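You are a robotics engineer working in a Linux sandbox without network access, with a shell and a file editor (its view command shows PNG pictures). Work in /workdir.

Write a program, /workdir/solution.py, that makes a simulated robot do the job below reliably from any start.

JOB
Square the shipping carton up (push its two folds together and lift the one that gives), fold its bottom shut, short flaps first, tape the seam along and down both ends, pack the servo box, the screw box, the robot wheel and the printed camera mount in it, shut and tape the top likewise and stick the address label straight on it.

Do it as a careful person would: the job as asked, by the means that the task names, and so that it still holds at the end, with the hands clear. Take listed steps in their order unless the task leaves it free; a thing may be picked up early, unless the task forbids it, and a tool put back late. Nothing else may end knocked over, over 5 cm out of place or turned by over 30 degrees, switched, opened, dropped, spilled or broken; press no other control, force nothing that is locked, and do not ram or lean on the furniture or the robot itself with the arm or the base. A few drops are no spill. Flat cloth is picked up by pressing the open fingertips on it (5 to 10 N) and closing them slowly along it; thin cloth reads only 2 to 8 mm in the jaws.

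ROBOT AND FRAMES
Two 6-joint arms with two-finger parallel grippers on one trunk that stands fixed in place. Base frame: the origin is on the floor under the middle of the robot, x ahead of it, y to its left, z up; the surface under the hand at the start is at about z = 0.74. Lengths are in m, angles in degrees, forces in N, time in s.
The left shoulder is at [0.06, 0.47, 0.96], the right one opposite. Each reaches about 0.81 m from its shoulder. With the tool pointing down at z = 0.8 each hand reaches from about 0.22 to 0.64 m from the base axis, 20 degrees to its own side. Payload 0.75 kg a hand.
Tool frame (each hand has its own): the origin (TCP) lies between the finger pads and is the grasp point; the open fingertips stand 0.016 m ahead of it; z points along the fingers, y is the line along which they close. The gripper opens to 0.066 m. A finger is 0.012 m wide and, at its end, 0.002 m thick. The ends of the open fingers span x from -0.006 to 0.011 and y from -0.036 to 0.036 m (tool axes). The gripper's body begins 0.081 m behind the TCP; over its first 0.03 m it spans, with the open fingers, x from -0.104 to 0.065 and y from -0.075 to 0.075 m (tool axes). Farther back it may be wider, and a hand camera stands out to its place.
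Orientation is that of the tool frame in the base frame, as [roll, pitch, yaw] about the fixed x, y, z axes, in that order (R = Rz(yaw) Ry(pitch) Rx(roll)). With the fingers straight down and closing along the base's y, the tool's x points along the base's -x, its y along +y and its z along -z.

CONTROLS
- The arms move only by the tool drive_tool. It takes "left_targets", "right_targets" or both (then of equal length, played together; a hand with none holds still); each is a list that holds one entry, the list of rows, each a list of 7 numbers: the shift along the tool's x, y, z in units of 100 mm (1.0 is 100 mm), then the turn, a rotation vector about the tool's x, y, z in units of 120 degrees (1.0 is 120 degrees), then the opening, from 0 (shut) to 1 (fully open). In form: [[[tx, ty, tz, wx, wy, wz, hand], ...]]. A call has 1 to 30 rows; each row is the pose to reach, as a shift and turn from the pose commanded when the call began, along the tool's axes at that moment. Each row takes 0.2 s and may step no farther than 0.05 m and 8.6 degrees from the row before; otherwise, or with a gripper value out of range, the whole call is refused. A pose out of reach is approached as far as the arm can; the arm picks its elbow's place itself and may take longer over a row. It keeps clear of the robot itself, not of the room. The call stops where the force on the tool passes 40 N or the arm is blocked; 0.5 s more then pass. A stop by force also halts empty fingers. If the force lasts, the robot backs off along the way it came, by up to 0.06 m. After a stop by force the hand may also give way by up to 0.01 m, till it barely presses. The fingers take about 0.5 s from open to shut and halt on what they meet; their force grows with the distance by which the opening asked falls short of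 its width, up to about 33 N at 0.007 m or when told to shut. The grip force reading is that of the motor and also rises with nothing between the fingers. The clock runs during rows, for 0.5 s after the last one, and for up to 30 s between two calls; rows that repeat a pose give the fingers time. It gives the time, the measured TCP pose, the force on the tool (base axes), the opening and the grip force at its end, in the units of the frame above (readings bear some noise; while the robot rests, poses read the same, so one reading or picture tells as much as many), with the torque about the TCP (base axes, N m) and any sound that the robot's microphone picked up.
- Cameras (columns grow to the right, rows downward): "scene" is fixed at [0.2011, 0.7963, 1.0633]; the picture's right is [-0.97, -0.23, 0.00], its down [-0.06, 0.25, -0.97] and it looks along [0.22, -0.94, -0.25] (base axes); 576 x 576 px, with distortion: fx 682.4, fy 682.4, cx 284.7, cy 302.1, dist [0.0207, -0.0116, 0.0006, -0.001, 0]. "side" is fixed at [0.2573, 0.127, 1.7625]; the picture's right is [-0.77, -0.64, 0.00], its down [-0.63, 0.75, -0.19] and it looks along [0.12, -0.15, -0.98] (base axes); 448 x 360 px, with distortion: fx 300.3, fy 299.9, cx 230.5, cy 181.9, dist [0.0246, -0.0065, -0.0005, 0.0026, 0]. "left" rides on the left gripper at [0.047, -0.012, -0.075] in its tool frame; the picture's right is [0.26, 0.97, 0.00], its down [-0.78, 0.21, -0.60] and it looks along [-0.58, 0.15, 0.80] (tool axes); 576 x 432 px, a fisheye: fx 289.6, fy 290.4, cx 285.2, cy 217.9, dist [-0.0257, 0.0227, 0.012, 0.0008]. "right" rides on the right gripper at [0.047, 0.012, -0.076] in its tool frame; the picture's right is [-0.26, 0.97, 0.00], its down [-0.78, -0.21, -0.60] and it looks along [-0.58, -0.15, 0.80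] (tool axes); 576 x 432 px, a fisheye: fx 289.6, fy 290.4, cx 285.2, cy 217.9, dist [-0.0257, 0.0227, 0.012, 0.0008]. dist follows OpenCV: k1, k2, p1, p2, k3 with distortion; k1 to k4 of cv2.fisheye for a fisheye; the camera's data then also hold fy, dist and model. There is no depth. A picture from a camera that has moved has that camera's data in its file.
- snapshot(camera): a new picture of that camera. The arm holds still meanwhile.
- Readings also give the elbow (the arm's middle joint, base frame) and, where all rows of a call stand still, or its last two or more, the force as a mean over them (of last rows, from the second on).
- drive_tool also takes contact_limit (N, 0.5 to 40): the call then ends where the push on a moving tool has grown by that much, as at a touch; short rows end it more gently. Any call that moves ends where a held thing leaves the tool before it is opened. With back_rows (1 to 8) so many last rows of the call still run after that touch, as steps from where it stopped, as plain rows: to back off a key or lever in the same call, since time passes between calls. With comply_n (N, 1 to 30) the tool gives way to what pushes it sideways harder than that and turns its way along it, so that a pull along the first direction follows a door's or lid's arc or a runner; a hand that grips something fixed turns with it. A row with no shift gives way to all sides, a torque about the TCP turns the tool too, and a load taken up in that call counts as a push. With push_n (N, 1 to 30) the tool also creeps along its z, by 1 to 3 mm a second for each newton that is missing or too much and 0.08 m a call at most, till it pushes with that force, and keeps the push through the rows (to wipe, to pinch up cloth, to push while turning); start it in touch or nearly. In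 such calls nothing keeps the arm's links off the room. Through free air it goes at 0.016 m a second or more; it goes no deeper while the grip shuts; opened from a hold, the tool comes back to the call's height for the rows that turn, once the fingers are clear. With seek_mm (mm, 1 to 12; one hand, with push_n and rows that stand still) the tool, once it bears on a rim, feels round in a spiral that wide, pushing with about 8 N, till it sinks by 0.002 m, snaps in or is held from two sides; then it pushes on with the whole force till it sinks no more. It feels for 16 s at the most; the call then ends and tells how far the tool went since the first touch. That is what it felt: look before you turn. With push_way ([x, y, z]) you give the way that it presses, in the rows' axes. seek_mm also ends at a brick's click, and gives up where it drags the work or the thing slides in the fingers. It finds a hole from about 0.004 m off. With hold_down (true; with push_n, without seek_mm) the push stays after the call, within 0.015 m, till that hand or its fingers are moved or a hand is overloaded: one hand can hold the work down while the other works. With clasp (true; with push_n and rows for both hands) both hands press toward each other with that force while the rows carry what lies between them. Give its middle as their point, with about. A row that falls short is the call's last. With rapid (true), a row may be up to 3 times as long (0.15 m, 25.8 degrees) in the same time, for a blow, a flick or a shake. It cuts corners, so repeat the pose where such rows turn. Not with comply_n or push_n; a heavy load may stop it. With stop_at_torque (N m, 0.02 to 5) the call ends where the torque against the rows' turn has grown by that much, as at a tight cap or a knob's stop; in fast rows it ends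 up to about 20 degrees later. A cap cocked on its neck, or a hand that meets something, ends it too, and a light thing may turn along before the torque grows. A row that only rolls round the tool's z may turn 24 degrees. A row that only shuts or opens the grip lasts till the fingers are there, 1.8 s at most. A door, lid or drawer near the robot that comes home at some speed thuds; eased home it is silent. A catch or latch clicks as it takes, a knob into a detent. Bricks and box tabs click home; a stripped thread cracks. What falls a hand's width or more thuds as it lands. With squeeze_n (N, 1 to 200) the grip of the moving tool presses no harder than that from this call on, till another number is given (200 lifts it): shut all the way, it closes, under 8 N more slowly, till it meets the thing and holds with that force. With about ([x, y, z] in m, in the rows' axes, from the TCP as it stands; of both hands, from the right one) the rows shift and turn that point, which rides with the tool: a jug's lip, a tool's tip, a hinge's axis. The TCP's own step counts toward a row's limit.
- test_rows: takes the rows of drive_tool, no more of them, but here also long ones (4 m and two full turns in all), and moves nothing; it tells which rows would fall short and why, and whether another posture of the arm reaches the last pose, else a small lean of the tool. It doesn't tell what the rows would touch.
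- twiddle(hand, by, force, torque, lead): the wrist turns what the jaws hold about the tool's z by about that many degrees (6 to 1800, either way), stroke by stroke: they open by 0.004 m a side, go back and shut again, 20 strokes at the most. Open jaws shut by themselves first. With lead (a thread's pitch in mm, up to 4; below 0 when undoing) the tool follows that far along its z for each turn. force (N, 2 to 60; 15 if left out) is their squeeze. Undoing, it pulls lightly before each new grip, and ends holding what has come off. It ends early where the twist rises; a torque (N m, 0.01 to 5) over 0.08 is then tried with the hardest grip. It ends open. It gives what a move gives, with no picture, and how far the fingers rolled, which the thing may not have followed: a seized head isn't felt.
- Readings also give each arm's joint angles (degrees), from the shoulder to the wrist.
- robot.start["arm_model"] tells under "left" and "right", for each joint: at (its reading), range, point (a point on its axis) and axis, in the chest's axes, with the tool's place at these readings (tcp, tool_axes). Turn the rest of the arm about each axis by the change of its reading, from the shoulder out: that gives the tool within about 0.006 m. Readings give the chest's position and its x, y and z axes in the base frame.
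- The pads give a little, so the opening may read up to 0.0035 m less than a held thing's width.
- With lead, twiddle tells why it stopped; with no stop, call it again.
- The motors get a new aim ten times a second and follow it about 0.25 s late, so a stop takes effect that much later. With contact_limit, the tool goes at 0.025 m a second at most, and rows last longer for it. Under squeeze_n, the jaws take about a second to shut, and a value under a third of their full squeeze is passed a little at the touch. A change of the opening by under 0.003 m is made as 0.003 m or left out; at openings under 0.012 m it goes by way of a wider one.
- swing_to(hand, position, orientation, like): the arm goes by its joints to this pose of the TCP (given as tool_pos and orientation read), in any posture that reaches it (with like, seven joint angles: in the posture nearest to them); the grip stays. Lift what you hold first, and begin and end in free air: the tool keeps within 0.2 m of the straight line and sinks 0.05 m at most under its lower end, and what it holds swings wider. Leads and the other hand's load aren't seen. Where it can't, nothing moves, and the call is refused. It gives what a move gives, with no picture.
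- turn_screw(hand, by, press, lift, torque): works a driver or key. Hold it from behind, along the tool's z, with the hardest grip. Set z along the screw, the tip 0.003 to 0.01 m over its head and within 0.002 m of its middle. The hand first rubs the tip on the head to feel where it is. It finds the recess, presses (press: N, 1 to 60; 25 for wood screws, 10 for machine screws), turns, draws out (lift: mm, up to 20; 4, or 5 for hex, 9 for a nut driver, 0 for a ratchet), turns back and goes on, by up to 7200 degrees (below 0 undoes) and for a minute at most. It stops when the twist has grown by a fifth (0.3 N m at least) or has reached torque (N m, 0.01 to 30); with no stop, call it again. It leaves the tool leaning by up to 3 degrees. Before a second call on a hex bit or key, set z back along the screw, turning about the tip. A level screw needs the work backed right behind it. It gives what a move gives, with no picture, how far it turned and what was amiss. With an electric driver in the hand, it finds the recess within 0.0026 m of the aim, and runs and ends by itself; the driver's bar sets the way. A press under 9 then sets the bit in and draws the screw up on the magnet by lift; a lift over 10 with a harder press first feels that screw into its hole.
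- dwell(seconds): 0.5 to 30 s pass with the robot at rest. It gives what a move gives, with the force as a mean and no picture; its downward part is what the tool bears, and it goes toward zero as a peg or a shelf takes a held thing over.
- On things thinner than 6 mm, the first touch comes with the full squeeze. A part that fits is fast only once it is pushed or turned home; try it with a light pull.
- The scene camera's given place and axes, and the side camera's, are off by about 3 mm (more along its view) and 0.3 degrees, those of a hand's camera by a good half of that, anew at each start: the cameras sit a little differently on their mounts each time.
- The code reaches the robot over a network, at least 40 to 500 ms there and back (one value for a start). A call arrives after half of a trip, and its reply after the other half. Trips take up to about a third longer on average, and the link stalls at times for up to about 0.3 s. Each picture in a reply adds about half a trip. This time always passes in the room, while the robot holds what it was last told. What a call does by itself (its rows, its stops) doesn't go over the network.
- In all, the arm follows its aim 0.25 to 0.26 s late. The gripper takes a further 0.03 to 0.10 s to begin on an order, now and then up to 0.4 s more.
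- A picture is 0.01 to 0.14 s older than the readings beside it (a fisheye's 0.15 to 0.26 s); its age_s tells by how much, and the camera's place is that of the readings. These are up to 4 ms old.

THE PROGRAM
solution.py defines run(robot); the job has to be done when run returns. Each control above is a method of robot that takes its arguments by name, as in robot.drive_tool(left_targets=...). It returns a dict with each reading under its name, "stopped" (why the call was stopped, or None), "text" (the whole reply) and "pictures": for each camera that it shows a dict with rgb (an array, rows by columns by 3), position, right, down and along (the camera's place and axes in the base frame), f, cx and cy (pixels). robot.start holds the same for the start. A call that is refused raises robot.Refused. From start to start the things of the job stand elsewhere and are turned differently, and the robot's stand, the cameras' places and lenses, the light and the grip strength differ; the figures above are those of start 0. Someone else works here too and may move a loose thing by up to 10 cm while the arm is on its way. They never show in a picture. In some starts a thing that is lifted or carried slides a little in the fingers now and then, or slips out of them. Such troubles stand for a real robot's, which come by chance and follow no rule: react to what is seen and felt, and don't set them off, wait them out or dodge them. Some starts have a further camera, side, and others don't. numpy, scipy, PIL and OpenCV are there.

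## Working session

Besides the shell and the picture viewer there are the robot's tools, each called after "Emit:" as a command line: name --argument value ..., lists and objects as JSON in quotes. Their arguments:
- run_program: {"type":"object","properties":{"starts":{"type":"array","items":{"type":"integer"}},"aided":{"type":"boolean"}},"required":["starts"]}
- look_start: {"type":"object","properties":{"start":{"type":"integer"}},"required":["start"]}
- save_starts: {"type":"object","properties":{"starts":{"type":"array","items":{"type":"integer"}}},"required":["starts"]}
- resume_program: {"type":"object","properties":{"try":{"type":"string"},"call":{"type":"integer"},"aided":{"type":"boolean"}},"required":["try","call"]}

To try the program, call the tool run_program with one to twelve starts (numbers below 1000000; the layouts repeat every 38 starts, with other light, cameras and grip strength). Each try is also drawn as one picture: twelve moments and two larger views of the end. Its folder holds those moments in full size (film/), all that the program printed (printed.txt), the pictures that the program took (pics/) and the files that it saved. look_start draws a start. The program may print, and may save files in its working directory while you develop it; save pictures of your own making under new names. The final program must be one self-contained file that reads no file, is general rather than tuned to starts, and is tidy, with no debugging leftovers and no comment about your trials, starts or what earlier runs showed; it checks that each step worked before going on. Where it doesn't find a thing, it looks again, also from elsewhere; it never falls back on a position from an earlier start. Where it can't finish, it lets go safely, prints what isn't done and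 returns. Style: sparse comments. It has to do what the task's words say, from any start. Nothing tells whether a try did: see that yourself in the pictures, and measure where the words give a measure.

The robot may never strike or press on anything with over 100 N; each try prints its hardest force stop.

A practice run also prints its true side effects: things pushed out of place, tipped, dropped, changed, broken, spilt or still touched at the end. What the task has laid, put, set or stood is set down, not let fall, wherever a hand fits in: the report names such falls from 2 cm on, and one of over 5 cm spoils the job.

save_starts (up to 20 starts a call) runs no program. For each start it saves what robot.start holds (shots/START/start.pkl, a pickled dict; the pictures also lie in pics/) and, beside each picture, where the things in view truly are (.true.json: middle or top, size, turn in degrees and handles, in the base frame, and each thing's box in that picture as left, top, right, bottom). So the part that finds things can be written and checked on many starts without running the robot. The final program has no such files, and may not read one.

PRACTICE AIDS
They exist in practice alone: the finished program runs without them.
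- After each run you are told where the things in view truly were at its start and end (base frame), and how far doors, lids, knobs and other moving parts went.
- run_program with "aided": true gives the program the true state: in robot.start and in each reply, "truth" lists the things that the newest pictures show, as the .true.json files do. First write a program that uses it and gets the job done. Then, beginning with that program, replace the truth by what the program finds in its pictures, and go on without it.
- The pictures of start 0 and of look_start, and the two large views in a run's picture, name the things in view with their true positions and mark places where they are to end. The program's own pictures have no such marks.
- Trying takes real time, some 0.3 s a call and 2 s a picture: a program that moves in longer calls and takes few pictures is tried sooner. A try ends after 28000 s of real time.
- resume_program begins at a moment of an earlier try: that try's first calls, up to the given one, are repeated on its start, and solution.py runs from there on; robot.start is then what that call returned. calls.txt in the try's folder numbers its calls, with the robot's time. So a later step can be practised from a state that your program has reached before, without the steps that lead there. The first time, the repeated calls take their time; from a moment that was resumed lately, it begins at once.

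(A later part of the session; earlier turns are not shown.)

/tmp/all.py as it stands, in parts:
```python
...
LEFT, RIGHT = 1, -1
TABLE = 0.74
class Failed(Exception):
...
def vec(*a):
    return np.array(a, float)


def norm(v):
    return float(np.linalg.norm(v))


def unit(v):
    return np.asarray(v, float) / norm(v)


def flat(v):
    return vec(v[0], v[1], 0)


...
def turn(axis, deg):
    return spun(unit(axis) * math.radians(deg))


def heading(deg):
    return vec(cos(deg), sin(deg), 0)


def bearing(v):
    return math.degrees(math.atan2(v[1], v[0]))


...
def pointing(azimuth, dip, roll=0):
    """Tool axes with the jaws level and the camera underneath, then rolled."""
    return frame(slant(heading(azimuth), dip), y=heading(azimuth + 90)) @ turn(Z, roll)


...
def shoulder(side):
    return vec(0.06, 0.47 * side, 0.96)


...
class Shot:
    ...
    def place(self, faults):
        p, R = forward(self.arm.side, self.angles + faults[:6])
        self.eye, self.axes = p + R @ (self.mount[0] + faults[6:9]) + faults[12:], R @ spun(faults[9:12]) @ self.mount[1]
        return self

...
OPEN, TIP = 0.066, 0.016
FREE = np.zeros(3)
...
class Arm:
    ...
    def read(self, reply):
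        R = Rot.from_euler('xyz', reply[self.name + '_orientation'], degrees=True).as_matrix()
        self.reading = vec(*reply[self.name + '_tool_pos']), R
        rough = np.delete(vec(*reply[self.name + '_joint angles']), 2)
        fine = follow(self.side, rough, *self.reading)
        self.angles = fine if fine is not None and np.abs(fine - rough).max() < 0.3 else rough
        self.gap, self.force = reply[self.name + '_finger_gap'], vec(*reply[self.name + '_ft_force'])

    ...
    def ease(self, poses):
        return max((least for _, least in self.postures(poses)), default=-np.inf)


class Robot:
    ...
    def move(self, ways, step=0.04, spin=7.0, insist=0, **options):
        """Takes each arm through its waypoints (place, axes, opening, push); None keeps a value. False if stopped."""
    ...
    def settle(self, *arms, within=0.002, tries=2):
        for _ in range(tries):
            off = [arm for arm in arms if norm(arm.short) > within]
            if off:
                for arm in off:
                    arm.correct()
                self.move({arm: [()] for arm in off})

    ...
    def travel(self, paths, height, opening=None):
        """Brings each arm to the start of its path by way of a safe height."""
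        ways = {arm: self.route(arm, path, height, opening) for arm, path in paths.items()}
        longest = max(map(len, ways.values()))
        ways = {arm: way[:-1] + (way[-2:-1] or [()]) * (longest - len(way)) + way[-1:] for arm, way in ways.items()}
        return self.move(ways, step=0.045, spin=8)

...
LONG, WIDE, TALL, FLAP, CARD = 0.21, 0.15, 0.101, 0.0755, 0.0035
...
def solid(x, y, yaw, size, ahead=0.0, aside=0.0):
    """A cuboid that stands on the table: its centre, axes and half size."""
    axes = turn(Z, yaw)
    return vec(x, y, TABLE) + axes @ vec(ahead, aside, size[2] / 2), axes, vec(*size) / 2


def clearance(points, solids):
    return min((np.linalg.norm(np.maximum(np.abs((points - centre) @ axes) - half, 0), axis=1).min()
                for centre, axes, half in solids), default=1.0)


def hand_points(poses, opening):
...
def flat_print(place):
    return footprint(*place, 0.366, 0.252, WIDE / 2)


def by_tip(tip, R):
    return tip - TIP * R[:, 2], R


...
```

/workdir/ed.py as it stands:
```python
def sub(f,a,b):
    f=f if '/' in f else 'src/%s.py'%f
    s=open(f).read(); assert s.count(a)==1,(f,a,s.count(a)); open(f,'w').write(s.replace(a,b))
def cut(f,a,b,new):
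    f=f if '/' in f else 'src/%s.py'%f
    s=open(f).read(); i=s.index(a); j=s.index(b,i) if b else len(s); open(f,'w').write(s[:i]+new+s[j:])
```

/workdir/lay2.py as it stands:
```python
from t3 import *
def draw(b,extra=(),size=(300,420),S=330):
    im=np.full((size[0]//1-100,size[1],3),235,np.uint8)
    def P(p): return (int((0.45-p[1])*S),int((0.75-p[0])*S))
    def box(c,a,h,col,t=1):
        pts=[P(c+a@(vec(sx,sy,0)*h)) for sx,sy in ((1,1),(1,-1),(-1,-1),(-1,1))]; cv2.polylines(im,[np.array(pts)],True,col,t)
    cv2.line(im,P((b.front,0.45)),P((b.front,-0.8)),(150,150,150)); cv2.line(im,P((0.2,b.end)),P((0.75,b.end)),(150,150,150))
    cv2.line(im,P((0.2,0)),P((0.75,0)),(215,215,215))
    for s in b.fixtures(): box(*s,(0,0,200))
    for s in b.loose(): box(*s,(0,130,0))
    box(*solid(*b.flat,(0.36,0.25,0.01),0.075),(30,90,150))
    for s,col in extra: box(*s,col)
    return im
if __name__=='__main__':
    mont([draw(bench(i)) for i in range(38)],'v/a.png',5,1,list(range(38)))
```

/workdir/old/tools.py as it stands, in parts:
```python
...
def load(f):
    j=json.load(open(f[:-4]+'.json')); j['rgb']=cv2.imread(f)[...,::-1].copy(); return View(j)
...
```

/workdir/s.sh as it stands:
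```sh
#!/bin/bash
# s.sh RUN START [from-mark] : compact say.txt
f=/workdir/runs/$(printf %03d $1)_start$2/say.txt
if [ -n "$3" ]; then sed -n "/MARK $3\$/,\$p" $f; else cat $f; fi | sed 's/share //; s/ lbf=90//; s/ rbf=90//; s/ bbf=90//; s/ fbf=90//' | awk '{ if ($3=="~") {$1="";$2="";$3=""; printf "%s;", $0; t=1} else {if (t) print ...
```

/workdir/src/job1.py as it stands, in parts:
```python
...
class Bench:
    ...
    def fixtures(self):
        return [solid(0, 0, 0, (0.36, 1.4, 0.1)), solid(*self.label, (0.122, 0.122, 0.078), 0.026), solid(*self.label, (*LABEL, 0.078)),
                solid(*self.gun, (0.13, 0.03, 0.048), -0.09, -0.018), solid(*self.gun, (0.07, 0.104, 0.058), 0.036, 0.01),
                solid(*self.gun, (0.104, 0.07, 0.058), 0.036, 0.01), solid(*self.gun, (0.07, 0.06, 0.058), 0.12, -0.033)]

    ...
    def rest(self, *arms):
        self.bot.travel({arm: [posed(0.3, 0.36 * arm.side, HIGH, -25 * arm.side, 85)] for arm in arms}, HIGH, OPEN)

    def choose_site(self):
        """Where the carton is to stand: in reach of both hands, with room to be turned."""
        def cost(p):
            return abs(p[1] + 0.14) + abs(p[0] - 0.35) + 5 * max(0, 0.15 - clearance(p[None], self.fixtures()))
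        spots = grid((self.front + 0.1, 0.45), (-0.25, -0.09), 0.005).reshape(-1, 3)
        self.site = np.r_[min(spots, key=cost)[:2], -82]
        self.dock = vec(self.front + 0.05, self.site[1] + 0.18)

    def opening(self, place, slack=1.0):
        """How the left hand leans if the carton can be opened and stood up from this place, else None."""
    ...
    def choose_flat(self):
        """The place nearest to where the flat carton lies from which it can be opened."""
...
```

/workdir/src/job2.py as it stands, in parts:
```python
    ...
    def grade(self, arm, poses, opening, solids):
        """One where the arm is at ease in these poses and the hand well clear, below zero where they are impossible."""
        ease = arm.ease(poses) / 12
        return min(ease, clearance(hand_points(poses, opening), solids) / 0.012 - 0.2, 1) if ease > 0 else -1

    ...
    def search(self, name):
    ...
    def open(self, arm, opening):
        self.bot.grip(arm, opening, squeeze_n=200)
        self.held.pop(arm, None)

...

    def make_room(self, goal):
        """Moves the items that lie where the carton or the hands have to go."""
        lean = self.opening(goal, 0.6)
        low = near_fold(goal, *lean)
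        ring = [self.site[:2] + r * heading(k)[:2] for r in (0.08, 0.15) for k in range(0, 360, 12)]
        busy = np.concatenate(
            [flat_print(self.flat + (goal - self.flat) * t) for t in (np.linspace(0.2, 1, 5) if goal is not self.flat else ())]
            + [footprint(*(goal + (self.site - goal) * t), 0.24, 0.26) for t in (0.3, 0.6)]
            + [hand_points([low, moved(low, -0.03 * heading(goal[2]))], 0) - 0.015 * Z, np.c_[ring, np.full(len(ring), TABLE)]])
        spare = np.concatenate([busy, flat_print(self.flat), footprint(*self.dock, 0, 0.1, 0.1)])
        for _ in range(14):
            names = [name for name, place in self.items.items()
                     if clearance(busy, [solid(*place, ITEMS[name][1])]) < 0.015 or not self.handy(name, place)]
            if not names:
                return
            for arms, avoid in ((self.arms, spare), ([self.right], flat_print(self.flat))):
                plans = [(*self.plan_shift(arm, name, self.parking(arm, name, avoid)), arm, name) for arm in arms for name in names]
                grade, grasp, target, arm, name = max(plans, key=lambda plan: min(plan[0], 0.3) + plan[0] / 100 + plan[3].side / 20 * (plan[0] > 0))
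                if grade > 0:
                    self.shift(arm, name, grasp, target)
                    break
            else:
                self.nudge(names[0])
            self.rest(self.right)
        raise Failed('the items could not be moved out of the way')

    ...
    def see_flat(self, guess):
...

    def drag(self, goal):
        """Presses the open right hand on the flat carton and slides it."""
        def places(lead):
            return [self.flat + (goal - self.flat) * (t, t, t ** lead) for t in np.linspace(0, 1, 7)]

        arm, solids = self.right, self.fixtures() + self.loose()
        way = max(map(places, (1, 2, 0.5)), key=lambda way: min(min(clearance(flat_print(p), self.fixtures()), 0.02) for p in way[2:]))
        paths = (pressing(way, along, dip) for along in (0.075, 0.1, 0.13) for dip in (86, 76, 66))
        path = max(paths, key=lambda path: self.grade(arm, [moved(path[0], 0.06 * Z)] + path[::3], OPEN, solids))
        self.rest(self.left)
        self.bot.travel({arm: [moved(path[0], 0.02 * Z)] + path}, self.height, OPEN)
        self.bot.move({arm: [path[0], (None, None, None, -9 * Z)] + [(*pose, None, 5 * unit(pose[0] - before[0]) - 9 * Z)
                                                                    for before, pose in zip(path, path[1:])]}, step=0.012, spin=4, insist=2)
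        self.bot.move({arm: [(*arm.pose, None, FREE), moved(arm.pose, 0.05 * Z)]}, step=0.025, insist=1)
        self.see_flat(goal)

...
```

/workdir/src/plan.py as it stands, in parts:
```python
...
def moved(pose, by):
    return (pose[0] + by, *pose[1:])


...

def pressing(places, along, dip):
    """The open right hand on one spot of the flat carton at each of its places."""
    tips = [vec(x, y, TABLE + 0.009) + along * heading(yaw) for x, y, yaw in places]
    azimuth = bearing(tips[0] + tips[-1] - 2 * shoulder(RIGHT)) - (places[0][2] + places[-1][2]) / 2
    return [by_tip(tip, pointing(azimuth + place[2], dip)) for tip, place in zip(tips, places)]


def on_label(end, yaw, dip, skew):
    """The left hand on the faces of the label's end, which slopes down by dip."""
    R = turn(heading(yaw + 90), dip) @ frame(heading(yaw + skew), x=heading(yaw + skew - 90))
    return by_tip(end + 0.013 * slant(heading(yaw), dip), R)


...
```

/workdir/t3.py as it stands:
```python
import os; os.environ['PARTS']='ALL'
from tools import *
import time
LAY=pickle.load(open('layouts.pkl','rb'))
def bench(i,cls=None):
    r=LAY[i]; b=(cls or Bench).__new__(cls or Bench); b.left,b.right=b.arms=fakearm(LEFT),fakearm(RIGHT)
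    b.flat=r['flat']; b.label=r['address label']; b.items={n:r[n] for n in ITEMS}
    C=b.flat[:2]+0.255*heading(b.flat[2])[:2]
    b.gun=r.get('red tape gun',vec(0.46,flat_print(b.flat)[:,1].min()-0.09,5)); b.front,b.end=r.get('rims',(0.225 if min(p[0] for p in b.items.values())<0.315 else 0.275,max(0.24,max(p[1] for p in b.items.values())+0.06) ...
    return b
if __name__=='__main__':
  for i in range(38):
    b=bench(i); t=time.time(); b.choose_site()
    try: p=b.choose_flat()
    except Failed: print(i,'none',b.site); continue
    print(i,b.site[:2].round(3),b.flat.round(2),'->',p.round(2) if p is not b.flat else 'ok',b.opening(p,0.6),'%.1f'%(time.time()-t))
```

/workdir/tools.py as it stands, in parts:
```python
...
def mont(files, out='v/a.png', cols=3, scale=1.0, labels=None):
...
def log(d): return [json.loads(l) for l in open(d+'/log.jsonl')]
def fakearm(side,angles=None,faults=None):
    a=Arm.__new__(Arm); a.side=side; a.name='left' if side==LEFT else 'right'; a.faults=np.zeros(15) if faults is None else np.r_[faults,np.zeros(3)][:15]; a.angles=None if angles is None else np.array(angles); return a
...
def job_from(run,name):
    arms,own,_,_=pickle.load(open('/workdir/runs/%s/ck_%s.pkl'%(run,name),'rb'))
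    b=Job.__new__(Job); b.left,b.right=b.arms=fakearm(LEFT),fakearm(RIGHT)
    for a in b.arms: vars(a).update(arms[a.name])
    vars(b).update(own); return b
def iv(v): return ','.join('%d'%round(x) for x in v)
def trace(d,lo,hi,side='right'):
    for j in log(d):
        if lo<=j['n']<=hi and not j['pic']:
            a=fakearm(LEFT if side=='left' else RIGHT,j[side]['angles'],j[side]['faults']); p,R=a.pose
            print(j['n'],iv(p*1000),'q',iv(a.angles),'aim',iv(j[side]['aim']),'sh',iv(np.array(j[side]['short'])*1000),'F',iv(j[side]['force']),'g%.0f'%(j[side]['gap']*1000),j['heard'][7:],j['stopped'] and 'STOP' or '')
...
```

```bash
cd /workdir; cat ed.py; python3 - <<'E'
from ed import *
import re
s=open('src/plan.py').read()
a=s.index('def pressing'); b=s.index('def on_label')
s=s[:a]+'''def pressing(side, places, spot, dip):
    """An open hand on one spot of the flat carton at each of its places."""
    tips = [vec(x, y, TABLE + 0.009) + turn(Z, yaw) @ vec(*spot, 0) for x, y, yaw in places]
    azimuth = bearing(tips[0] + tips[-1] - 2 * shoulder(side)) - (places[0][2] + places[-1][2]) / 2
    return [by_tip(tip, pointing(azimuth + place[2], dip)) for tip, place in zip(tips, places)]


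'''+s[b:]
open('src/plan.py','w').write(s)
s=open('src/job2.py').read()
a=s.index('    def drag(')
s=s[:a]+'''    def plan_drag(self, goal):
        """The flat carton's way and the hands' paths: both hands turn it, the right one alone only brings it nearer."""
        def room(place):
            return min(clearance(flat_print(place), self.fixtures()), 0.02)

        def press(arm, spots):
            paths = (pressing(arm.side, way, spot, dip) for dip in (80, 70, 62, 54) for spot in spots)
            return next((path for path in paths if self.grade(arm, [moved(path[0], 0.06 * Z)] + path[::3], OPEN, self.fixtures()) > 0.7), None)

        shares = np.linspace(0, 1, 7)
        way = max(([self.flat + (goal - self.flat) * (t, t, t ** lead) for t in shares] for lead in (1, 2, 0.5)), key=lambda way: min(map(room, way[2:])))
        paths = {self.left: press(self.left, ((-0.06, 0), (-0.06, -0.05), (-0.07, -0.08))),
                 self.right: press(self.right, ((0.21, 0), (0.19, -0.04), (0.19, 0.04)))}
        if None in paths.values():
            shift = goal - self.flat + WIDE / 2 * (heading(goal[2]) - heading(self.flat[2]))
            way = [self.flat + shift * (t, t, 0) for t in shares]
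            way = list(itertools.takewhile(lambda place: room(place) > min(0.008, room(self.flat) - 0.002), way))
            paths = {self.right: press(self.right, ((0.075, 0), (0.1, 0), (0.13, 0)))}
        if None in paths.values() or len(way) < 2:
            raise Failed('the flat carton is out of reach')
        return way, paths

    def drag(self, paths):
        """Presses on the flat carton and slides it."""
        self.rest(*(arm for arm in self.arms if arm not in paths))
        self.bot.travel({arm: [moved(path[0], 0.02 * Z)] + path for arm, path in paths.items()}, self.height, OPEN)
        self.bot.move({arm: [path[0], (None, None, None, -8 * Z)] + [(*pose, None, 4 * unit(pose[0] - before[0]) - 8 * Z)
                                                                    for before, pose in zip(path, path[1:])]
                       for arm, path in paths.items()}, step=0.012, spin=4, insist=2)
        self.bot.settle(*paths, within=0.005, tries=1)
        self.bot.move({arm: [(*arm.pose, None, FREE), moved(arm.pose, 0.05 * Z)] for arm in paths}, step=0.025, insist=1)

    def lay_out(self):
        """Makes room and brings the flat carton to where both hands can open it."""
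        for _ in range(7):
            self.body = [solid(*self.flat, (0.366, 0.252, 0.01), WIDE / 2)]
            before, goal = self.flat, self.choose_flat()
            way, paths = ([goal], None) if goal is before else self.plan_drag(goal)
            self.make_room(goal, way)
            self.see_flat(before)
            if norm((self.flat - before) * (1, 1, 0.003)) < 0.02:
                if paths:
                    self.drag(paths)
                    self.see_flat(way[-1])
                if norm((self.flat - goal) * (1, 1, 0.003)) < 0.02 and self.opening(self.flat, 0.6):
                    return
        raise Failed('the flat carton could not be brought within reach')
'''
s=s.replace("def make_room(self, goal):","def make_room(self, goal, way):")
s=s.replace("[flat_print(self.flat + (goal - self.flat) * t) for t in (np.linspace(0.2, 1, 5) if goal is not self.flat else ())]","[flat_print(place) for place in way[1:] + [goal] * (len(way) > 1)]")
open('src/job2.py','w').write(s)
E
grep -n "def rest" -A3 src/job1.py; cat > t17.py <<'E'
from t3 import *
for i in [int(k) for k in sys.argv[1:]] or range(38):
    b=bench(i,Job); b.choose_site(); out=[]
    try:
        for k in range(4):
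            g=b.choose_flat()
            if g is b.flat: break
            way,paths=b.plan_drag(g)
            dip=lambda p:round(math.degrees(math.asin(-p[0][1][2,2])))
            gap=''
            if len(paths)==2:
                l,r=paths.values(); gap=min(np.linalg.norm(hand_points([x],OPEN)[:,None]-hand_points([y],OPEN),axis=2).min() for x,y in zip(l,r)); gap='g%.0f'%(gap*1000)
            out.append('%s %s c%.0f'%([dip(p) for p in paths.values()],gap,1000*min(clearance(flat_print(p),b.fixtures()) for p in way[1:])))
            b.flat=way[-1]
    except Failed as e: out.append(str(e))
    if out: print(i,*out,end=' | ')
E
python3 t17.py
```

```text
def sub(f,a,b):
    f=f if '/' in f else 'src/%s.py'%f
    s=open(f).read(); assert s.count(a)==1,(f,a,s.count(a)); open(f,'w').write(s.replace(a,b))
def cut(f,a,b,new):
    f=f if '/' in f else 'src/%s.py'%f
    s=open(f).read(); i=s.index(a); j=s.index(b,i) if b else len(s); open(f,'w').write(s[:i]+new+s[j:])
79:    def rest(self, *arms):
80-        self.bot.travel({arm: [posed(0.3, 0.36 * arm.side, HIGH, -25 * arm.side, 85)] for arm in arms}, HIGH, OPEN)
81-
82-    def choose_site(self):
0 [80, 80] g149 c2 | 2 [80]  c1 [80]  c8 [80]  c7 [80]  c5 | 3 [80, 80] g150 c2 | 4 [80, 80] g128 c26 | 6 [80, 80] g122 c71 | 7 [70, 80] g117 c3 | 8 [80]  c26 [70, 80] g166 c25 | 9 [80, 80] g139 c24 | 10 [80]  c16 | 12 [70, 80] g140 c12 | 13 [80]  c43 [80, 80] g133 c37 | 14 [80, 80] g123 c4 | 16 [80, 80] g126 c24 | 17 [80]  c35 | 18 [80]  c11 the flat carton is out of reach | 20 [62, 80] g174 c49 | 21 [80]  c26 [70, 80] g140 c42 | 22 [62, 80] g178 c27 | 24 there is no room to open the carton | 26 [70, 80] g155 c30 | 27 [80, 80] g134 c26 | 28 [80]  c25 [70, 80] g141 c28 | 29 [62, 80] g176 c10 | 30 [80]  c16 | 33 [70, 80] g156 c35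 | 34 [80, 80] g114 c29 | 36 [80]  c16 | 37 [70, 80] g126 c7 | 
```

```bash
cd /workdir; cat > t18.py <<'E'
from lay2 import *
ims=[]
for i in (2,18,24,7):
    b=bench(i,Job); b.choose_site(); b.body=[]
    try: g=b.choose_flat()
    except Failed: g=b.flat
    way=[b.flat+(g-b.flat)*t for t in np.linspace(0,1,7)]
    for spot in ((-0.06,0),(-0.07,-0.08),(-0.08,-0.1)):
        print(i,spot,[(dip,round(max(-99,b.left.ease(p[::3]))),round(1000*clearance(hand_points(p,OPEN),b.fixtures()))) for dip in (62,54,46,40) for p in [pressing(LEFT,way,spot,dip)]])
    ims.append(draw(b,[(solid(*g,(0.36,0.25,0.01),0.075),(200,0,0)),(solid(*b.site,(0.21,0.15,0.01)),(200,0,200))]))
mont(ims,'v/a.png',4,1.0,[2,18,24,7])
E
python3 t18.py
```

```text
2 (-0.06, 0) [(62, -99, 36), (54, -99, 25), (46, -99, 18), (40, -99, 15)]
2 (-0.07, -0.08) [(62, -5, 5), (54, 4, 0), (46, -6, 0), (40, -27, 0)]
2 (-0.08, -0.1) [(62, 6, 0), (54, 5, 0), (46, -6, 0), (40, -27, 0)]
18 (-0.06, 0) [(62, -99, 12), (54, -99, 0), (46, 0, 0), (40, 2, 0)]
18 (-0.07, -0.08) [(62, 4, 0), (54, 5, 0), (46, -6, 0), (40, -22, 0)]
18 (-0.08, -0.1) [(62, 9, 0), (54, 5, 0), (46, -6, 0), (40, -16, 0)]
24 (-0.06, 0) [(62, -99, 0), (54, -99, 0), (46, 0, 0), (40, 3, 0)]
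24 (-0.07, -0.08) [(62, 5, 6), (54, 10, 2), (46, 7, 4), (40, -3, 5)]
24 (-0.08, -0.1) [(62, 10, 17), (54, 14, 17), (46, 4, 19), (40, -3, 19)]
7 (-0.06, 0) [(62, 15, 93), (54, 6, 86), (46, -9, 80), (40, 1, 76)]
7 (-0.07, -0.08) [(62, 16, 19), (54, 2, 13), (46, -12, 9), (40, 4, 6)]
7 (-0.08, -0.1) [(62, 14, 2), (54, 1, 0), (46, -14, 0), (40, 1, 0)]
```

View /workdir/v/a.png

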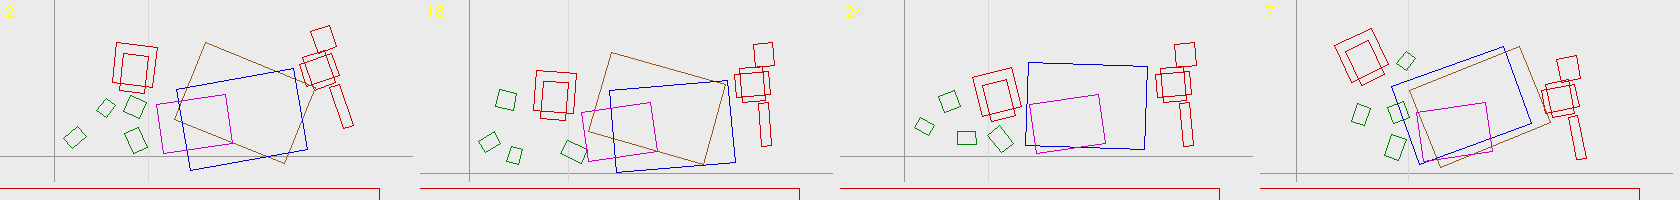

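```bash
cd /workdir; python3 - <<'E'
from ed import *
cut('job2','    def plan_drag(','    def drag(','''    def plan_drag(self, goal):
        """The flat carton's way and the hands' paths. One hand alone either slides it by its middle or turns it by its end."""
        def room(place):
            return min(clearance(flat_print(place), self.fixtures()), 0.02)

        def press(arm, way, spots):
            paths = (pressing(arm.side, way, spot, dip) for dip in (80, 70, 62) for spot in spots)
            return next((path for path in paths if self.grade(arm, [moved(path[0], 0.06 * Z)] + path[::3], OPEN, self.fixtures()) > 0.7), None)

        shares, change = np.linspace(0, 1, 7), goal - self.flat
        way = max(([self.flat + change * (t, t, t ** lead) for t in shares] for lead in (1, 2, 0.5)), key=lambda way: min(map(room, way[2:])))
        paths = {self.left: press(self.left, way, ((-0.06, 0), (-0.06, -0.05), (-0.07, -0.08))),
                 self.right: press(self.right, way, ((0.21, 0), (0.19, -0.04), (0.19, 0.04)))}
        if None not in paths.values():
            return way, paths
        plans, middle, end = [], ((0.075, 0), (0.1, 0), (0.13, 0)), ((0.24, 0), (0.22, 0))
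        for part, spots in ((change * (1, 1, 0), middle), (change * (1, 0, 0), middle), (change * (0, 0, 1), end)):
            way = list(itertools.takewhile(lambda place: room(place) > min(0.008, room(self.flat) - 0.002), (self.flat + part * t for t in shares)))
            path = len(way) > 1 and press(self.right, way, spots)
            plans += [(way, {self.right: path})] * bool(path)
        if not plans:
            raise Failed('the flat carton is out of reach')
        return min(plans, key=lambda plan: norm((plan[0][-1] - goal) * (1, 1, 0.003)))

''')
sub('job2',"        self.rest(*(arm for arm in self.arms if arm not in paths))\n","        if self.left not in paths:\n            self.rest(self.left)\n")
E
sed -i 's/out.append(.%s %s c%.0f.%(\[dip/out.append(iv(way[-1]*(1000,1000,1))+" %s %s c%.0f"%([dip/' t17.py; python3 t17.py 2 18 8 10 13 17 21 28; echo; W=170 ./s.sh 70 7 | head -24
```

```text
2 375,-210,-112 [80]  c0 360,-210,-112 [80]  c0 360,-210,-112 [80]  c0 360,-210,-112 [80]  c0 | 18 388,-197,-106 [80]  c15 381,-204,-106 [80]  c8 the flat carton is out of reach | 8 444,-184,-123 [80]  c18 390,-135,-95 [62, 80] g180 c22 | 10 360,-180,-90 [80]  c21 | 13 405,-135,-101 [80]  c42 390,-135,-95 [80, 80] g133 c39 | 17 375,-195,-68 [80]  c38 | 21 375,-180,-91 [80]  c26 375,-180,-85 [70, 80] g140 c42 | 28 420,-150,-81 [80]  c36 405,-150,-80 [70, 80] g141 c35 | 
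21 #14 MARK survey
39 #21 pick l servo True (0, 90) 299,37,161 304,38,794
51 #26 shift l servo True (0, 90) 275,180,0 277,180,754
69 #34 pick l screw True (0, 90) 399,140,159 402,142,797
84 #41 shift l screw True (0, 90) 415,200,0 414,205,756
96 #49 pick l robot True (0, 90) 406,28,45 410,28,793
105 #53 shift l robot True (0, 90) 515,260,0 519,265,751
110 #56 pick r camer False (270, 42) 561,-5,190 565,7,757
110 #56 shift r camer False (270, 42) 561,-5,190 565,7,757
134 #63 search
134 #63 nudge
153 #70 search
153 #70 nudge
162 #74 STOP stopped in row 1 (left hand): the force on the tool passed its limit at 40 N (the readings
175 #79 search
175 #79 nudge
180 #83 fit 398,-150,-69 0.83 (399,-147,742 -68) lw=2
198 #90 fit 353,-133,-73 0.79 (356,-131,742 -72) lw=2
198 #90 drag
200 #93 fit 354,-133,-72 0.81 (356,-131,742 -72) lw=2
217 #100 fit 329,-132,-76 0.79 (331,-129,742 -76) lw=2
217 #100 drag
220 #103 fit 330,-131,-76 0.81 (331,-129,742 -76) lw=2
237 #110 fit 323,-135,-78 0.74 (325,-133,742 -78) lw=2
```

```bash
cd /workdir; cat > t18.py <<'E'
from lay2 import *
b=bench(18,Job); b.choose_site(); b.flat=vec(0.381,-0.204,-106); g=b.choose_flat(); print(g)
way=[b.flat+(g-b.flat)*(0,0,t) for t in np.linspace(0,1,7)]
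print([round(1000*clearance(flat_print(p),b.fixtures())) for p in way])
for spot in ((0.24,0),(0.22,0),(0.24,0.05),(0.22,0.09)):
    print(spot,[(dip,round(max(-99,b.right.ease(p[::3]))),round(1000*clearance(hand_points(p,OPEN),b.fixtures()))) for dip in (90,80,70,62) for p in [pressing(RIGHT,way,spot,dip)]])
j=job_from('070_start2','survey'); print(j.gun,j.label,j.flat)
E
python3 t18.py; sed -n 56,60p tools.py
```

```text
[  0.345  -0.24  -90.   ]
[9, 19, 27, 29, 33, 37, 41]
(0.24, 0) [(90, 20, 52), (80, 6, 53), (70, -9, 30), (62, 2, 18)]
(0.22, 0) [(90, 21, 57), (80, 7, 58), (70, -10, 36), (62, 4, 23)]
(0.24, 0.05) [(90, 25, 19), (80, 11, 23), (70, -13, 29), (62, 3, 32)]
(0.22, 0.09) [(90, 30, 26), (80, 15, 28), (70, 0, 27), (62, 0, 25)]
[ 0.5048 -0.5355 18.4987] [ 0.5248  0.0435 -6.835 ] [   0.4617   -0.2219 -112.1308]
def job_from(run,name):
    arms,own,_,_=pickle.load(open('/workdir/runs/%s/ck_%s.pkl'%(run,name),'rb'))
    b=Job.__new__(Job); b.left,b.right=b.arms=fakearm(LEFT),fakearm(RIGHT)
    for a in b.arms: vars(a).update(arms[a.name])
    vars(b).update(own); return b
```

```bash
cd /workdir; sed -i 's/for dip in (80, 70, 62) for spot in spots/for dip in (88, 78, 70, 62) for spot in spots/' src/job2.py; cat > uplay.py <<'E'
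from t3 import *
import glob,re
for f in sorted(glob.glob('runs/0[6-9]*/ck_survey.pkl')+glob.glob('runs/1*/ck_survey.pkl')):
    i=int(re.search(r'start(\d+)',f)[1])%38; own=pickle.load(open(f,'rb'))[1]
    if 'front' in own: LAY[i]['red tape gun']=own['gun']; LAY[i]['rims']=own['front'],own['end']
pickle.dump(LAY,open('layouts.pkl','wb')); print('no gun:',[i for i in range(38) if 'red tape gun' not in LAY[i]],'no rims',[i for i in range(38) if 'rims' not in LAY[i]])
E
python3 uplay.py; python3 t17.py 2 18 8 10 13 17 21 28 0 37 7 3; python3 - <<'E'
from tools import *
d='runs/070_start7'
for j in log(d):
    if 56<=j['n']<=80:
        T={t['name']:t for t in j['truth'] or []}; c=T.get('printed camera mount'); f=[t for n,t in T.items() if 'feeder' in n or 'label' in n]
        a=fakearm(LEFT,j['left']['angles'],j['left']['faults']); r=fakearm(RIGHT,j['right']['angles'],j['right']['faults'])
        if not j['pic']: print(j['n'],round(j['t']),'L',iv(a.pose[0]*1000),'R',iv(r.pose[0]*1000),c and iv(np.array(c['centre'])*1000),[(t['name'][:9],iv(np.array(t['centre'])*1000)) for t in f][:1])
E
```

```text
no gun: [13, 14, 15, 16, 17, 18, 19, 20, 21, 22, 23, 25, 26, 27, 28, 29, 30, 31, 32, 33, 34, 35, 36] no rims [13, 14, 15, 16, 17, 18, 19, 20, 21, 22, 23, 25, 26, 27, 28, 29, 30, 31, 32, 33, 34, 35, 36]
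2 375,-210,-112 [88]  c0 375,-210,-85 [88]  c0 375,-210,-80 [88]  c9 | 18 388,-197,-106 [88]  c15 388,-197,-90 [88]  c26 365,-233,-90 [88]  c14 365,-233,-85 [88]  c15 | 8 444,-184,-123 [88]  c18 390,-135,-95 [62, 88] g171 c22 | 10 360,-180,-90 [88]  c21 | 13 405,-135,-101 [88]  c42 390,-135,-95 [78, 88] g118 c39 | 17 375,-195,-68 [88]  c38 | 21 375,-180,-91 [88]  c26 375,-180,-85 [70, 88] g142 c42 | 28 420,-150,-81 [88]  c36 405,-150,-80 [70, 88] g139 c35 | 0 360,-105,-95 [78, 88] g131 c1 | 37 359,-72,-5 [88]  c11 360,-30,-85 [78, 78] g99 c0 | 7 405,-90,-70 [70, 88] g136 c2 | 3 420,-75,-100 [78, 88] g135 c2 | 57 116 L 518,259,844 R 299,-360,1051 565,7,757 [('address l', '559,131,815')]
58 120 L 518,259,845 R 594,-48,780 565,7,757 [('address l', '559,131,815')]
59 124 L 518,259,845 R 527,8,817 538,53,757 [('address l', '559,131,815')]
60 129 L 480,72,954 R 478,-81,954 538,53,757 [('address l', '559,131,815')]
63 134 L 301,358,1050 R 300,-360,1050 538,53,757 [('address l', '559,131,815')]
64 135 L 301,359,1050 R 300,-360,1050 538,53,757 [('address l', '559,131,815')]
65 140 L 300,359,1050 R 569,9,781 538,53,757 [('address l', '559,131,815')]
66 144 L 300,359,1050 R 503,61,815 501,105,757 [('address l', '559,131,815')]
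67 148 L 453,125,954 R 462,-32,954 501,105,757 [('address l', '559,131,815')]
70 153 L 299,359,1050 R 301,-362,1051 501,105,757 [('address l', '559,131,815')]
71 154 L 299,359,1050 R 301,-362,1051 501,105,757 [('address l', '559,131,815')]
72 159 L 533,40,807 R 300,-362,1050 501,105,757 [('address l', '559,131,815')]
73 160 L 533,38,806 R 300,-362,1050 501,105,757 [('address l', '559,131,815')]
74 162 L 534,36,808 R 300,-363,1050 501,105,757 [('address l', '559,131,815')]
75 166 L 483,128,835 R 300,-363,1050 484,111,757 [('address l', '532,165,835')]
76 170 L 415,175,961 R 433,15,958 484,111,757 [('address l', '529,165,815')]
79 175 L 300,360,1057 R 300,-359,1055 484,111,757 [('address l', '529,165,815')]
80 177 L 300,360,1057 R 299,-359,1055 484,111,757 [('address l', '529,165,815')]
```

```bash
cd /workdir; cat src/job6.py
```

```text
    def cage(self, by, shift):
        """Paths on which the open hands, each astride one of two opposite upright edges, turn the carton and shift it."""
        def path(arm, corner, dip, follow):
            poses, home = [], 120 if arm is self.left else -100
            for out, up, t in [(0.014, 0.06, 0), (0.014, 0, 0)] + [(0.001, 0, t) for t in np.linspace(0, 1, 7)] + [(0.014, 0, 1), (0.014, 0.06, 1)]:
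                yaw = self.box[2] + by * t
                away = yaw + corner
                tip = top + t * shift + turn(Z, yaw) @ (np.sign(heading(corner)) * (0.1085, 0.0785, 0)) + (out - 0.033) * heading(away)
                lean = away + np.clip((1 - follow) * wrap(home - away), -32, 32)
                poses.append(by_tip(tip + (up - 0.035) * Z, frame(slant(-heading(lean), dip), y=heading(away - 90))))
            return poses

        top, plans = self.rim()[0], []
        for corner in (45, 135, 225, 315):
            if abs(wrap(self.box[2] + by / 2 + corner - 120)) < 65:
                best = {arm: max(((self.grade(arm, poses, OPEN, self.fixtures()), poses) for dip in dips for follow in (1, 0.6, 0.2)
                                  for poses in [path(arm, corner + 90 - 90 * arm.side, dip, follow)]), key=lambda plan: plan[0])
                        for arm, dips in ((self.left, (55, 63, 47)), (self.right, (68, 76, 60)))}
                plans.append((min(grade for grade, _ in best.values()), {arm: poses for arm, (_, poses) in best.items()}))
        return max(plans, key=lambda plan: plan[0])

    def turn_box(self, yaw, about=False):
        """Turns the standing carton to a direction, or by half a turn more, and brings it back to the site."""
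        for _ in range(8):
            by, shift = yaw - 180 * about - self.box[2], flat(self.site - self.box[:3])
            if abs(by) < 6 and norm(shift) < 0.022:
                self.box[2] += 180 * about
                return
            for strokes in (1, 2, 3, 4):
                grade, paths = self.cage(by / strokes, shift)
                if grade > 0.6 and abs(by) < 100 * strokes:
                    break
            self.bot.travel(paths, self.height, OPEN)
            self.bot.settle(*self.arms, within=0.004, tries=1)
            self.bot.move({arm: path[1:3] for arm, path in paths.items()}, step=0.015, insist=1)
            self.follow({arm: path[3:-2] for arm, path in paths.items()}, 0.014)
            self.bot.move({arm: path[-2:] for arm, path in paths.items()}, step=0.02, insist=1)
            guess = self.box + np.r_[shift[:2], by / strokes, np.zeros(5)]
            self.see_box(guess, (guess + self.box) / 2, self.box)
        raise Failed('the carton could not be turned')

    def tip_over(self):
        """Clasps the end walls by their upper near corners and lays the carton on its far wall, the open end towards the robot."""
        def at(arm, spot, force, out=0.0):
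            way = u * arm.side
            return (*by_pad(spot - (0.108 + out) * way, bearing(way), 55, OPEN), force * way)

        self.turn_box(-83)
        top, u, w = self.rim()
        corner = top - 0.06 * w - 0.016 * Z
        edge = flat(top) + (self.front + 0.025 + 0.105 * abs(u[0]) - top[0]) / w[0] * w + TABLE * Z
        reach = math.hypot(0.138, corner[2] - TABLE)
        arc = [edge + reach * (sin(a) * w + cos(a) * Z) for a in (6, 16, 26, 36, 44, 50)]
        spots = [corner, corner + 0.02 * Z, edge + (reach + 0.004) * Z] + arc
        self.bot.travel({arm: [at(arm, corner + 0.04 * Z, 0, 0.02)] + [at(arm, spot, 0) for spot in spots] for arm in self.arms}, self.height, OPEN)
        self.bot.move({arm: [at(arm, corner, 0, 0.015)] for arm in self.arms})
        self.bot.settle(*self.arms)
        self.bot.move({arm: [at(arm, corner, 0), at(arm, corner, 3), at(arm, corner, 6)] for arm in self.arms}, step=0.008)
        for spot in spots[1:]:
            self.bot.move({arm: [at(arm, spot, 6)] for arm in self.arms}, step=0.01, insist=1)
        self.bot.move({arm: [at(arm, arc[-1], 0), at(arm, arc[-1], 0, 0.02), at(arm, arc[-1] + 0.06 * Z, 0, 0.025)] for arm in self.arms}, step=0.015)
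        self.height = 0.97
        self.tube = self.see_tube(np.r_[(edge + ON_FLAPS * w)[:2], self.box[2]], (90,), 90)

    def stowing(self, name, height=0.0):
        """The right hand with an item over its place in the carton, leaning so that it keeps off the flaps."""
        (top, u, w), (along, side) = self.rim(), SLOTS[name]
        end = np.sign(along)
        R = turn(w, -6 * end) @ turn(u, 13 * side) @ pointing(bearing(-end * u), 90)
        along = np.interp(height, (0.035, 0.05), (along, end * min(abs(along), 0.03)))
        return flat(top) + along * u + 0.032 * side * w + (TABLE + 0.038 + height) * Z, R

    def lower(self, name):
        """Brings the held item down into the carton; False if something is in the way."""
        arm = self.right
        for height in (0.09, 0.07, 0.05, 0.035, 0.018, 0):
            self.bot.move({arm: [self.stowing(name, height)]}, step=0.02)
            if arm.pose[0][2] > self.stowing(name, height)[0][2] + 0.012:
                return False
            self.bot.settle(arm, within=0.003, tries=int(height in (0.09, 0.035)))
        return True

    def upright_grip(self, name, place):
        """The grade of the right hand's best grip from straight above, across the item's narrow side, and that grip."""
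        solids = self.obstacles(name)
        grips = [grasp for grasp in grasps(name) if grasp[1] == 90 and (grasp[0] % 180 == 0 or name in ROUND_ABOUT)]
        return max((self.grade(self.right, [holding(place, grasp), hover(holding(place, grasp))], min(grasp[2] + 0.02, OPEN), solids), grasp)
                   for grasp in grips)

    def convey(self, name):
        """Brings an item within the right hand's reach."""
        spots = [np.r_[self.dock + (dx, dy), yaw] for dy in (0, -0.015, 0.015) for dx in (0, 0.03, 0.06) for yaw in range(0, 360, 30)]
        grades = [self.upright_grip(name, spot)[0] for spot in spots]
        spots = [spot for spot, grade in zip(spots, grades) if grade > max(0.6 * max(grades), 0)]
        grade, grasp, target, arm = max(((*self.plan_shift(arm, name, spots), arm) for arm in self.arms), key=lambda plan: plan[0])
        if grade <= 0:
            return self.nudge(name)
        self.shift(arm, name, grasp, target)
        self.rest(arm)

    def stow(self, name):
        """Puts an item into the carton; False if it has to be tried again."""
        arm, (grade, grasp) = self.right, self.upright_grip(name, self.items[name])
        if grade < 0.3:
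            self.convey(name)
            grade, grasp = self.upright_grip(name, self.items[name])
        if grade <= 0 or not self.pick(arm, name, grasp):
            return False
        self.bot.travel({arm: [self.stowing(name, 0.18), self.stowing(name)]}, self.height)
        down = arm.gap > grasp[2] - 0.008 and self.lower(name)
        if down:
            self.open(arm, grasp[2] + 0.012)
        self.bot.move({arm: [self.stowing(name, height) for height in (0.035, 0.05, 0.18) if height > arm.pose[0][2] - TABLE - 0.038]}, step=0.025, insist=1)
        if not down and arm.gap > grasp[2] - 0.008:
            self.put_back(arm)
        self.open(arm, OPEN)
        self.see_box(self.box)
        if spot_item([self.bot.look(arm)], name, around(self.box, 0.09))[1] > 0.1:
            del self.items[name]
            return True
        self.search(name)
        return False

    def pack(self):
        for name in list(self.items):
            for _ in range(5):
                self.spread()
                self.rest(self.left)
                self.body = [solid(*self.box[:3], (0.218, 0.2, 0.18))]
                if self.stow(name):
                    break
            else:
                raise Failed('the %s could not be packed' % name)
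```

```bash
cd /workdir; W=200 ./s.sh 70 6 upright | sed -n '1,/MARK packed/p'; echo; W=200 ./s.sh 70 2 upright | sed -n '1,/MARK packed/p'
```

```text
553 #407 MARK upright
575 #421 fit 416,-128,-87,88,-35,1,-24,1 0.93 (340,-129,792 93) btf=-25 ftf=-34 lw=92
575 #421 spread (340,-129,792 93) btf=-25 ftf=-34 lw=92
596 #431 pick l servo False (0, 102) 327,135,111 423,126,754
596 #431 shift l servo False (0, 102) 327,135,111 423,126,754
602 #432 spread (340,-129,792 93) btf=-25 ftf=-34 lbf=92 lw=92
609 #435 pick l servo False (0, 102) 419,127,111 423,126,754
609 #435 shift l servo False (0, 102) 419,127,111 423,126,754
616 #436 spread (340,-129,792 93) btf=-25 ftf=-34 lbf=92 lw=92
629 #444 pick l servo True (0, 102) 419,128,111 422,127,794
639 #450 shift l servo True (0, 102) 325,55,60 329,58,754
654 #458 pick r servo True (0, 90) 325,58,61 326,62,795
666 #466 lower servo box True 1,-1,-2 (341,-129,794 93) btf=-25 lbf=92 lw=92
676 #472 fit 418,-127,-87,88,-36,0,-24,1 0.95 (342,-129,792 93) btf=-25 ftf=-34 lbf=92 lw=92
676 #473 spread (342,-129,792 93) btf=-25 ftf=-34 lbf=92 lw=92
689 #482 pick l screw True (0, 102) 365,243,1 371,243,796
708 #489 shift l screw True (0, 102) 325,40,150 325,40,756
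732 #498 pick r screw True (0, 90) 323,36,150 325,39,798
747 #507 lower screw box True 0,-1,-1 (342,-134,792 94) ftf=-34 lbf=92 lw=92
756 #513 fit 419,-130,-86,88,-36,1,-24,1 0.95 (342,-134,792 94) btf=-25 ftf=-34 lbf=92 lw=92
756 #514 spread (342,-134,792 94) btf=-25 ftf=-34 lbf=92 lw=92
772 #523 pick l robot True (150, 90) 502,196,45 503,193,792
782 #529 shift l robot True (150, 90) 325,55,90 322,49,751
797 #537 pick r robot True (330, 90) 317,49,90 320,53,797
804 #542 STOP stopped in row 1 (right hand): the force on the tool passed its limit at 44 N (the reading
804 #542 lower robot wheel False 0,0,0 (360,-136,792 87) btf=-25 ftf=-41 lbf=92 lw=92
818 #551 fit 419,-146,-98,88,-44,0,-24,1 0.91 (343,-132,792 82) btf=-25 ftf=-41 lbf=91 lw=92
825 #556 search
825 #556 spread (343,-132,792 82) btf=-25 ftf=-41 lbf=91 lw=92
843 #565 pick l robot True (150, 90) 327,65,0 331,64,792
851 #571 shift l robot True (150, 90) 325,40,0 326,40,751
876 #582 pick r robot True (150, 90) 325,38,0 326,40,796
885 #587 STOP stopped in row 1 (right hand): the force on the tool passed its limit at 46 N (the reading
885 #587 lower robot wheel False 0,0,0 (358,-140,792 80) btf=-25 ftf=-41 lbf=91 lw=92
902 #596 fit 432,-157,-101,88,-43,0,-23,1 0.91 (357,-141,792 79) btf=-25 ftf=-41 lbf=91 lw=92
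908 #601 search
908 #601 spread (357,-141,792 79) btf=-25 ftf=-41 lbf=91 lw=92
920 #610 pick r robot True (330, 90) 323,44,0 328,44,795
932 #618 lower robot wheel True 1,1,-1 (357,-141,792 79) ftf=-41 lbf=91 lw=92
941 #624 fit 426,-159,-103,88,-44,0,-23,0 0.92 (352,-139,792 77) btf=-25 ftf=-41 lw=92
941 #625 spread (352,-139,792 77) btf=-25 ftf=-41 lw=92
957 #634 pick l camer True (90, 90) 435,312,21 441,310,801
973 #641 shift l camer True (90, 90) 325,40,60 326,41,757
997 #652 pick r camer True (270, 90) 325,43,62 327,44,801
1008 #660 lower camera mount True 0,-1,-3 (352,-139,793 77) btf=-28 lw=92
1016 #666 fit 427,-159,-103,88,-42,0,-23,1 0.93 (352,-139,792 77) btf=-26 ftf=-41 lw=92
1016 #667 MARK packed

797 #481 MARK upright
822 #495 fit 409,-142,-78,91,-34,0,-27,2 0.88 (335,-161,794 102) btf=-28 ftf=-32 lw=88
822 #495 spread (335,-161,794 102) btf=-28 ftf=-32 lw=88
844 #506 pick l servo False (0, 90) 484,201,0 565,150,754
844 #506 shift l servo False (0, 90) 484,201,0 565,150,754
848 #507 spread (335,-161,794 102) btf=-28 ftf=-32 lw=88
853 #510 pick l servo False (0, 90) 561,150,-3 565,150,754
853 #510 shift l servo False (0, 90) 561,150,-3 565,150,754
858 #511 spread (335,-161,794 102) btf=-28 ftf=-32 lw=88
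878 #519 search
878 #519 nudge
878 #519 spread (335,-161,794 102) btf=-28 ftf=-32 lw=88
891 #528 pick l servo True (0, 66) 475,151,-3 480,152,793
900 #533 shift l servo True (0, 66) 325,40,0 332,42,754
921 #543 pick r servo True (180, 90) 328,43,1 332,42,796
938 #552 lower servo box True -2,3,0 (336,-160,798 102) btf=-28 ftf=-32 lw=88
950 #558 fit 413,-139,-79,92,-34,0,-29,2 0.91 (340,-157,794 101) btf=-28 ftf=-32 lw=88
950 #559 spread (340,-157,794 101) btf=-28 ftf=-32 lw=88
965 #567 pick l screw True (270, 90) 330,221,131 334,222,797
975 #573 shift l screw True (270, 90) 325,40,150 329,42,756
994 #581 pick r screw True (0, 90) 326,43,151 329,43,798
1011 #590 lower screw box True -1,2,-1 (340,-157,794 101) btf=-28 ftf=-32 lw=88
1022 #596 fit 411,-139,-79,91,-35,0,-29,2 0.93 (339,-157,792 101) btf=-28 ftf=-32 lw=88
1022 #597 spread (339,-157,792 101) btf=-28 ftf=-32 lw=88
1038 #605 pick l robot True (60, 90) 405,242,0 410,240,792
1047 #610 shift l robot True (60, 90) 325,40,0 328,41,751
1067 #619 pick r robot True (150, 90) 325,42,0 330,42,794
1079 #627 lower robot wheel True -2,2,0 (339,-157,792 101) btf=-28 ftf=-32 lw=88
1088 #633 fit 409,-141,-80,91,-35,0,-27,1 0.90 (336,-157,792 100) btf=-28 ftf=-32 lw=88
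1088 #634 spread (336,-157,792 100) btf=-28 ftf=-32 lw=88
1106 #642 pick l camer True (90, 114) 417,126,139 418,128,797
1122 #648 shift l camer True (90, 114) 325,40,0 329,44,757
1137 #655 pick r camer True (90, 90) 327,44,1 334,46,803
1148 #663 lower camera mount True -3,0,-2 (337,-157,794 100) btf=-31 ftf=-32 lw=88
1158 #669 fit 412,-141,-79,91,-35,0,-26,1 0.88 (339,-158,792 100) btf=-28 ftf=-32 lw=88
1158 #670 MARK packed
```

```bash
cd /workdir; python3 - <<'E'
from tools import *
trace('runs/070_start6',536,545)
print()
trace('runs/070_start6',583,588)
print()
trace('runs/070_start6',610,618)
E
W=200 ./s.sh 70 4 upright | sed -n '1,/MARK packed/p' | grep -B3 -A3 STOP | cut -c1-150
```

```text
536 318,49,758 q 62,63,44,2,75,4 aim 64,63,44,0,74,4 sh -1,0,3 F 7,13,4 g52  
537 319,51,805 q 62,59,41,2,80,3 aim 64,59,43,0,78,4 sh -2,-2,-4 F 8,12,-5 g52  
538 387,-164,963 q 40,29,68,6,97,-52 aim 42,30,67,3,97,-52 sh 2,1,-5 F 1,1,3 g52  
539 390,-161,873 q 40,35,76,6,84,-53 aim 42,35,76,3,82,-53 sh -1,-2,-5 F 1,1,3 g52  
540 390,-164,866 q 40,35,76,6,83,-52 aim 42,35,76,3,82,-53 sh -1,1,2 F -2,-3,1 g52  
541 391,-163,853 q 40,36,77,6,81,-53 aim 42,37,78,3,80,-53 sh -2,1,-5 F 2,1,9 g52  
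542 391,-162,853 q 40,36,78,6,80,-55 aim 42,39,79,3,77,-53 sh -2,0,-25 F -5,-3,0 g52  STOP
543 390,-162,967 q 41,29,67,6,98,-51 aim 42,30,67,3,97,-52 sh -1,0,-9 F 0,0,-4 g52  
544 319,53,791 q 63,60,43,2,77,4 aim 64,61,44,0,76,4 sh -2,-4,-10 F -8,-15,0 g52  
545 320,54,771 q 63,62,43,2,75,4 aim 64,63,44,0,74,4 sh -3,-5,-10 F -1,-1,2 g52  

583 382,-170,964 q 39,26,72,9,95,-41 aim 40,27,72,6,94,-41 sh 1,-1,-6 F 1,1,2 g52  
584 383,-169,873 q 39,32,81,9,81,-43 aim 40,33,81,6,80,-43 sh 0,-2,-5 F 0,1,3 g52  
585 382,-171,867 q 39,33,81,8,81,-43 aim 40,33,81,6,80,-43 sh 1,0,1 F -1,-1,2 g52  
586 385,-172,853 q 39,34,81,8,79,-43 aim 40,34,82,6,77,-43 sh -2,1,-5 F 1,0,9 g52  
587 385,-171,852 q 39,34,82,9,78,-46 aim 40,36,83,6,74,-43 sh -3,0,-24 F -5,-2,0 g52  STOP
588 384,-171,965 q 39,26,72,8,95,-41 aim 40,27,72,6,94,-41 sh -2,0,-7 F 1,1,-5 g52  

610 323,44,804 q 62,58,43,3,79,93 aim 63,59,44,0,77,93 sh 0,0,-3 F 0,1,-6 g52  
611 394,-180,966 q 37,27,71,9,95,-40 aim 38,28,71,6,94,-40 sh 1,0,-8 F 1,0,2 g52  
612 397,-179,875 q 37,32,80,9,81,-42 aim 38,33,80,6,80,-42 sh -3,-2,-7 F 1,2,4 g52  
613 394,-181,867 q 37,33,80,8,81,-42 aim 38,33,80,6,80,-42 sh 0,1,1 F 2,0,3 g52  
614 393,-183,848 q 37,34,82,8,78,-42 aim 38,35,81,6,77,-42 sh 2,2,0 F 2,0,3 g52  
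615 393,-183,828 q 37,36,83,8,75,-42 aim 38,36,82,6,74,-43 sh 1,2,0 F 1,1,2 g52  
616 390,-196,814 q 36,36,86,8,72,-44 aim 37,36,86,6,71,-44 sh 1,0,-1 F 10,7,-4 g52  
617 391,-196,797 q 36,38,87,8,70,-44 aim 37,38,87,6,69,-44 sh 1,1,-1 F 2,2,3 g52  
618 391,-197,779 q 36,40,87,9,67,-45 aim 37,40,87,6,66,-45 sh 1,1,-1 F 2,1,2 g52  
520 #373 MARK upright
543 #387 fit 374,-126,-82,87,-42,-1,-37,3 0.91 (298,-138,792 98) btf=-33 ftf=-44 lw=92
543 #387 spread (298,-138,792 98) btf=-33 ftf=-44 lw=92
553 #394 STOP stopped in row 2 (left hand): the force on the tool passed its limit at 40 N (the readings
558 #398 pick l servo False (0, 90) 336,169,2 381,122,754
558 #398 shift l servo False (0, 90) 336,169,2 381,122,754
561 #399 spread (298,-138,792 98) btf=-33 ftf=-44 lw=92
--
565 #402 shift l servo False (0, 90) 378,127,-6 381,122,754
569 #403 spread (298,-138,792 98) btf=-33 ftf=-44 lw=92
579 #411 pick l servo True (0, 90) 379,127,-6 382,124,754
580 #412 STOP stopped in row 1 (left hand): the held thing left the tool; the commanded pose is now the 
590 #419 search
590 #419 shift l servo False (0, 90) 377,130,172 382,124,754
592 #420 spread (298,-138,792 98) btf=-33 ftf=-44 lw=92
```

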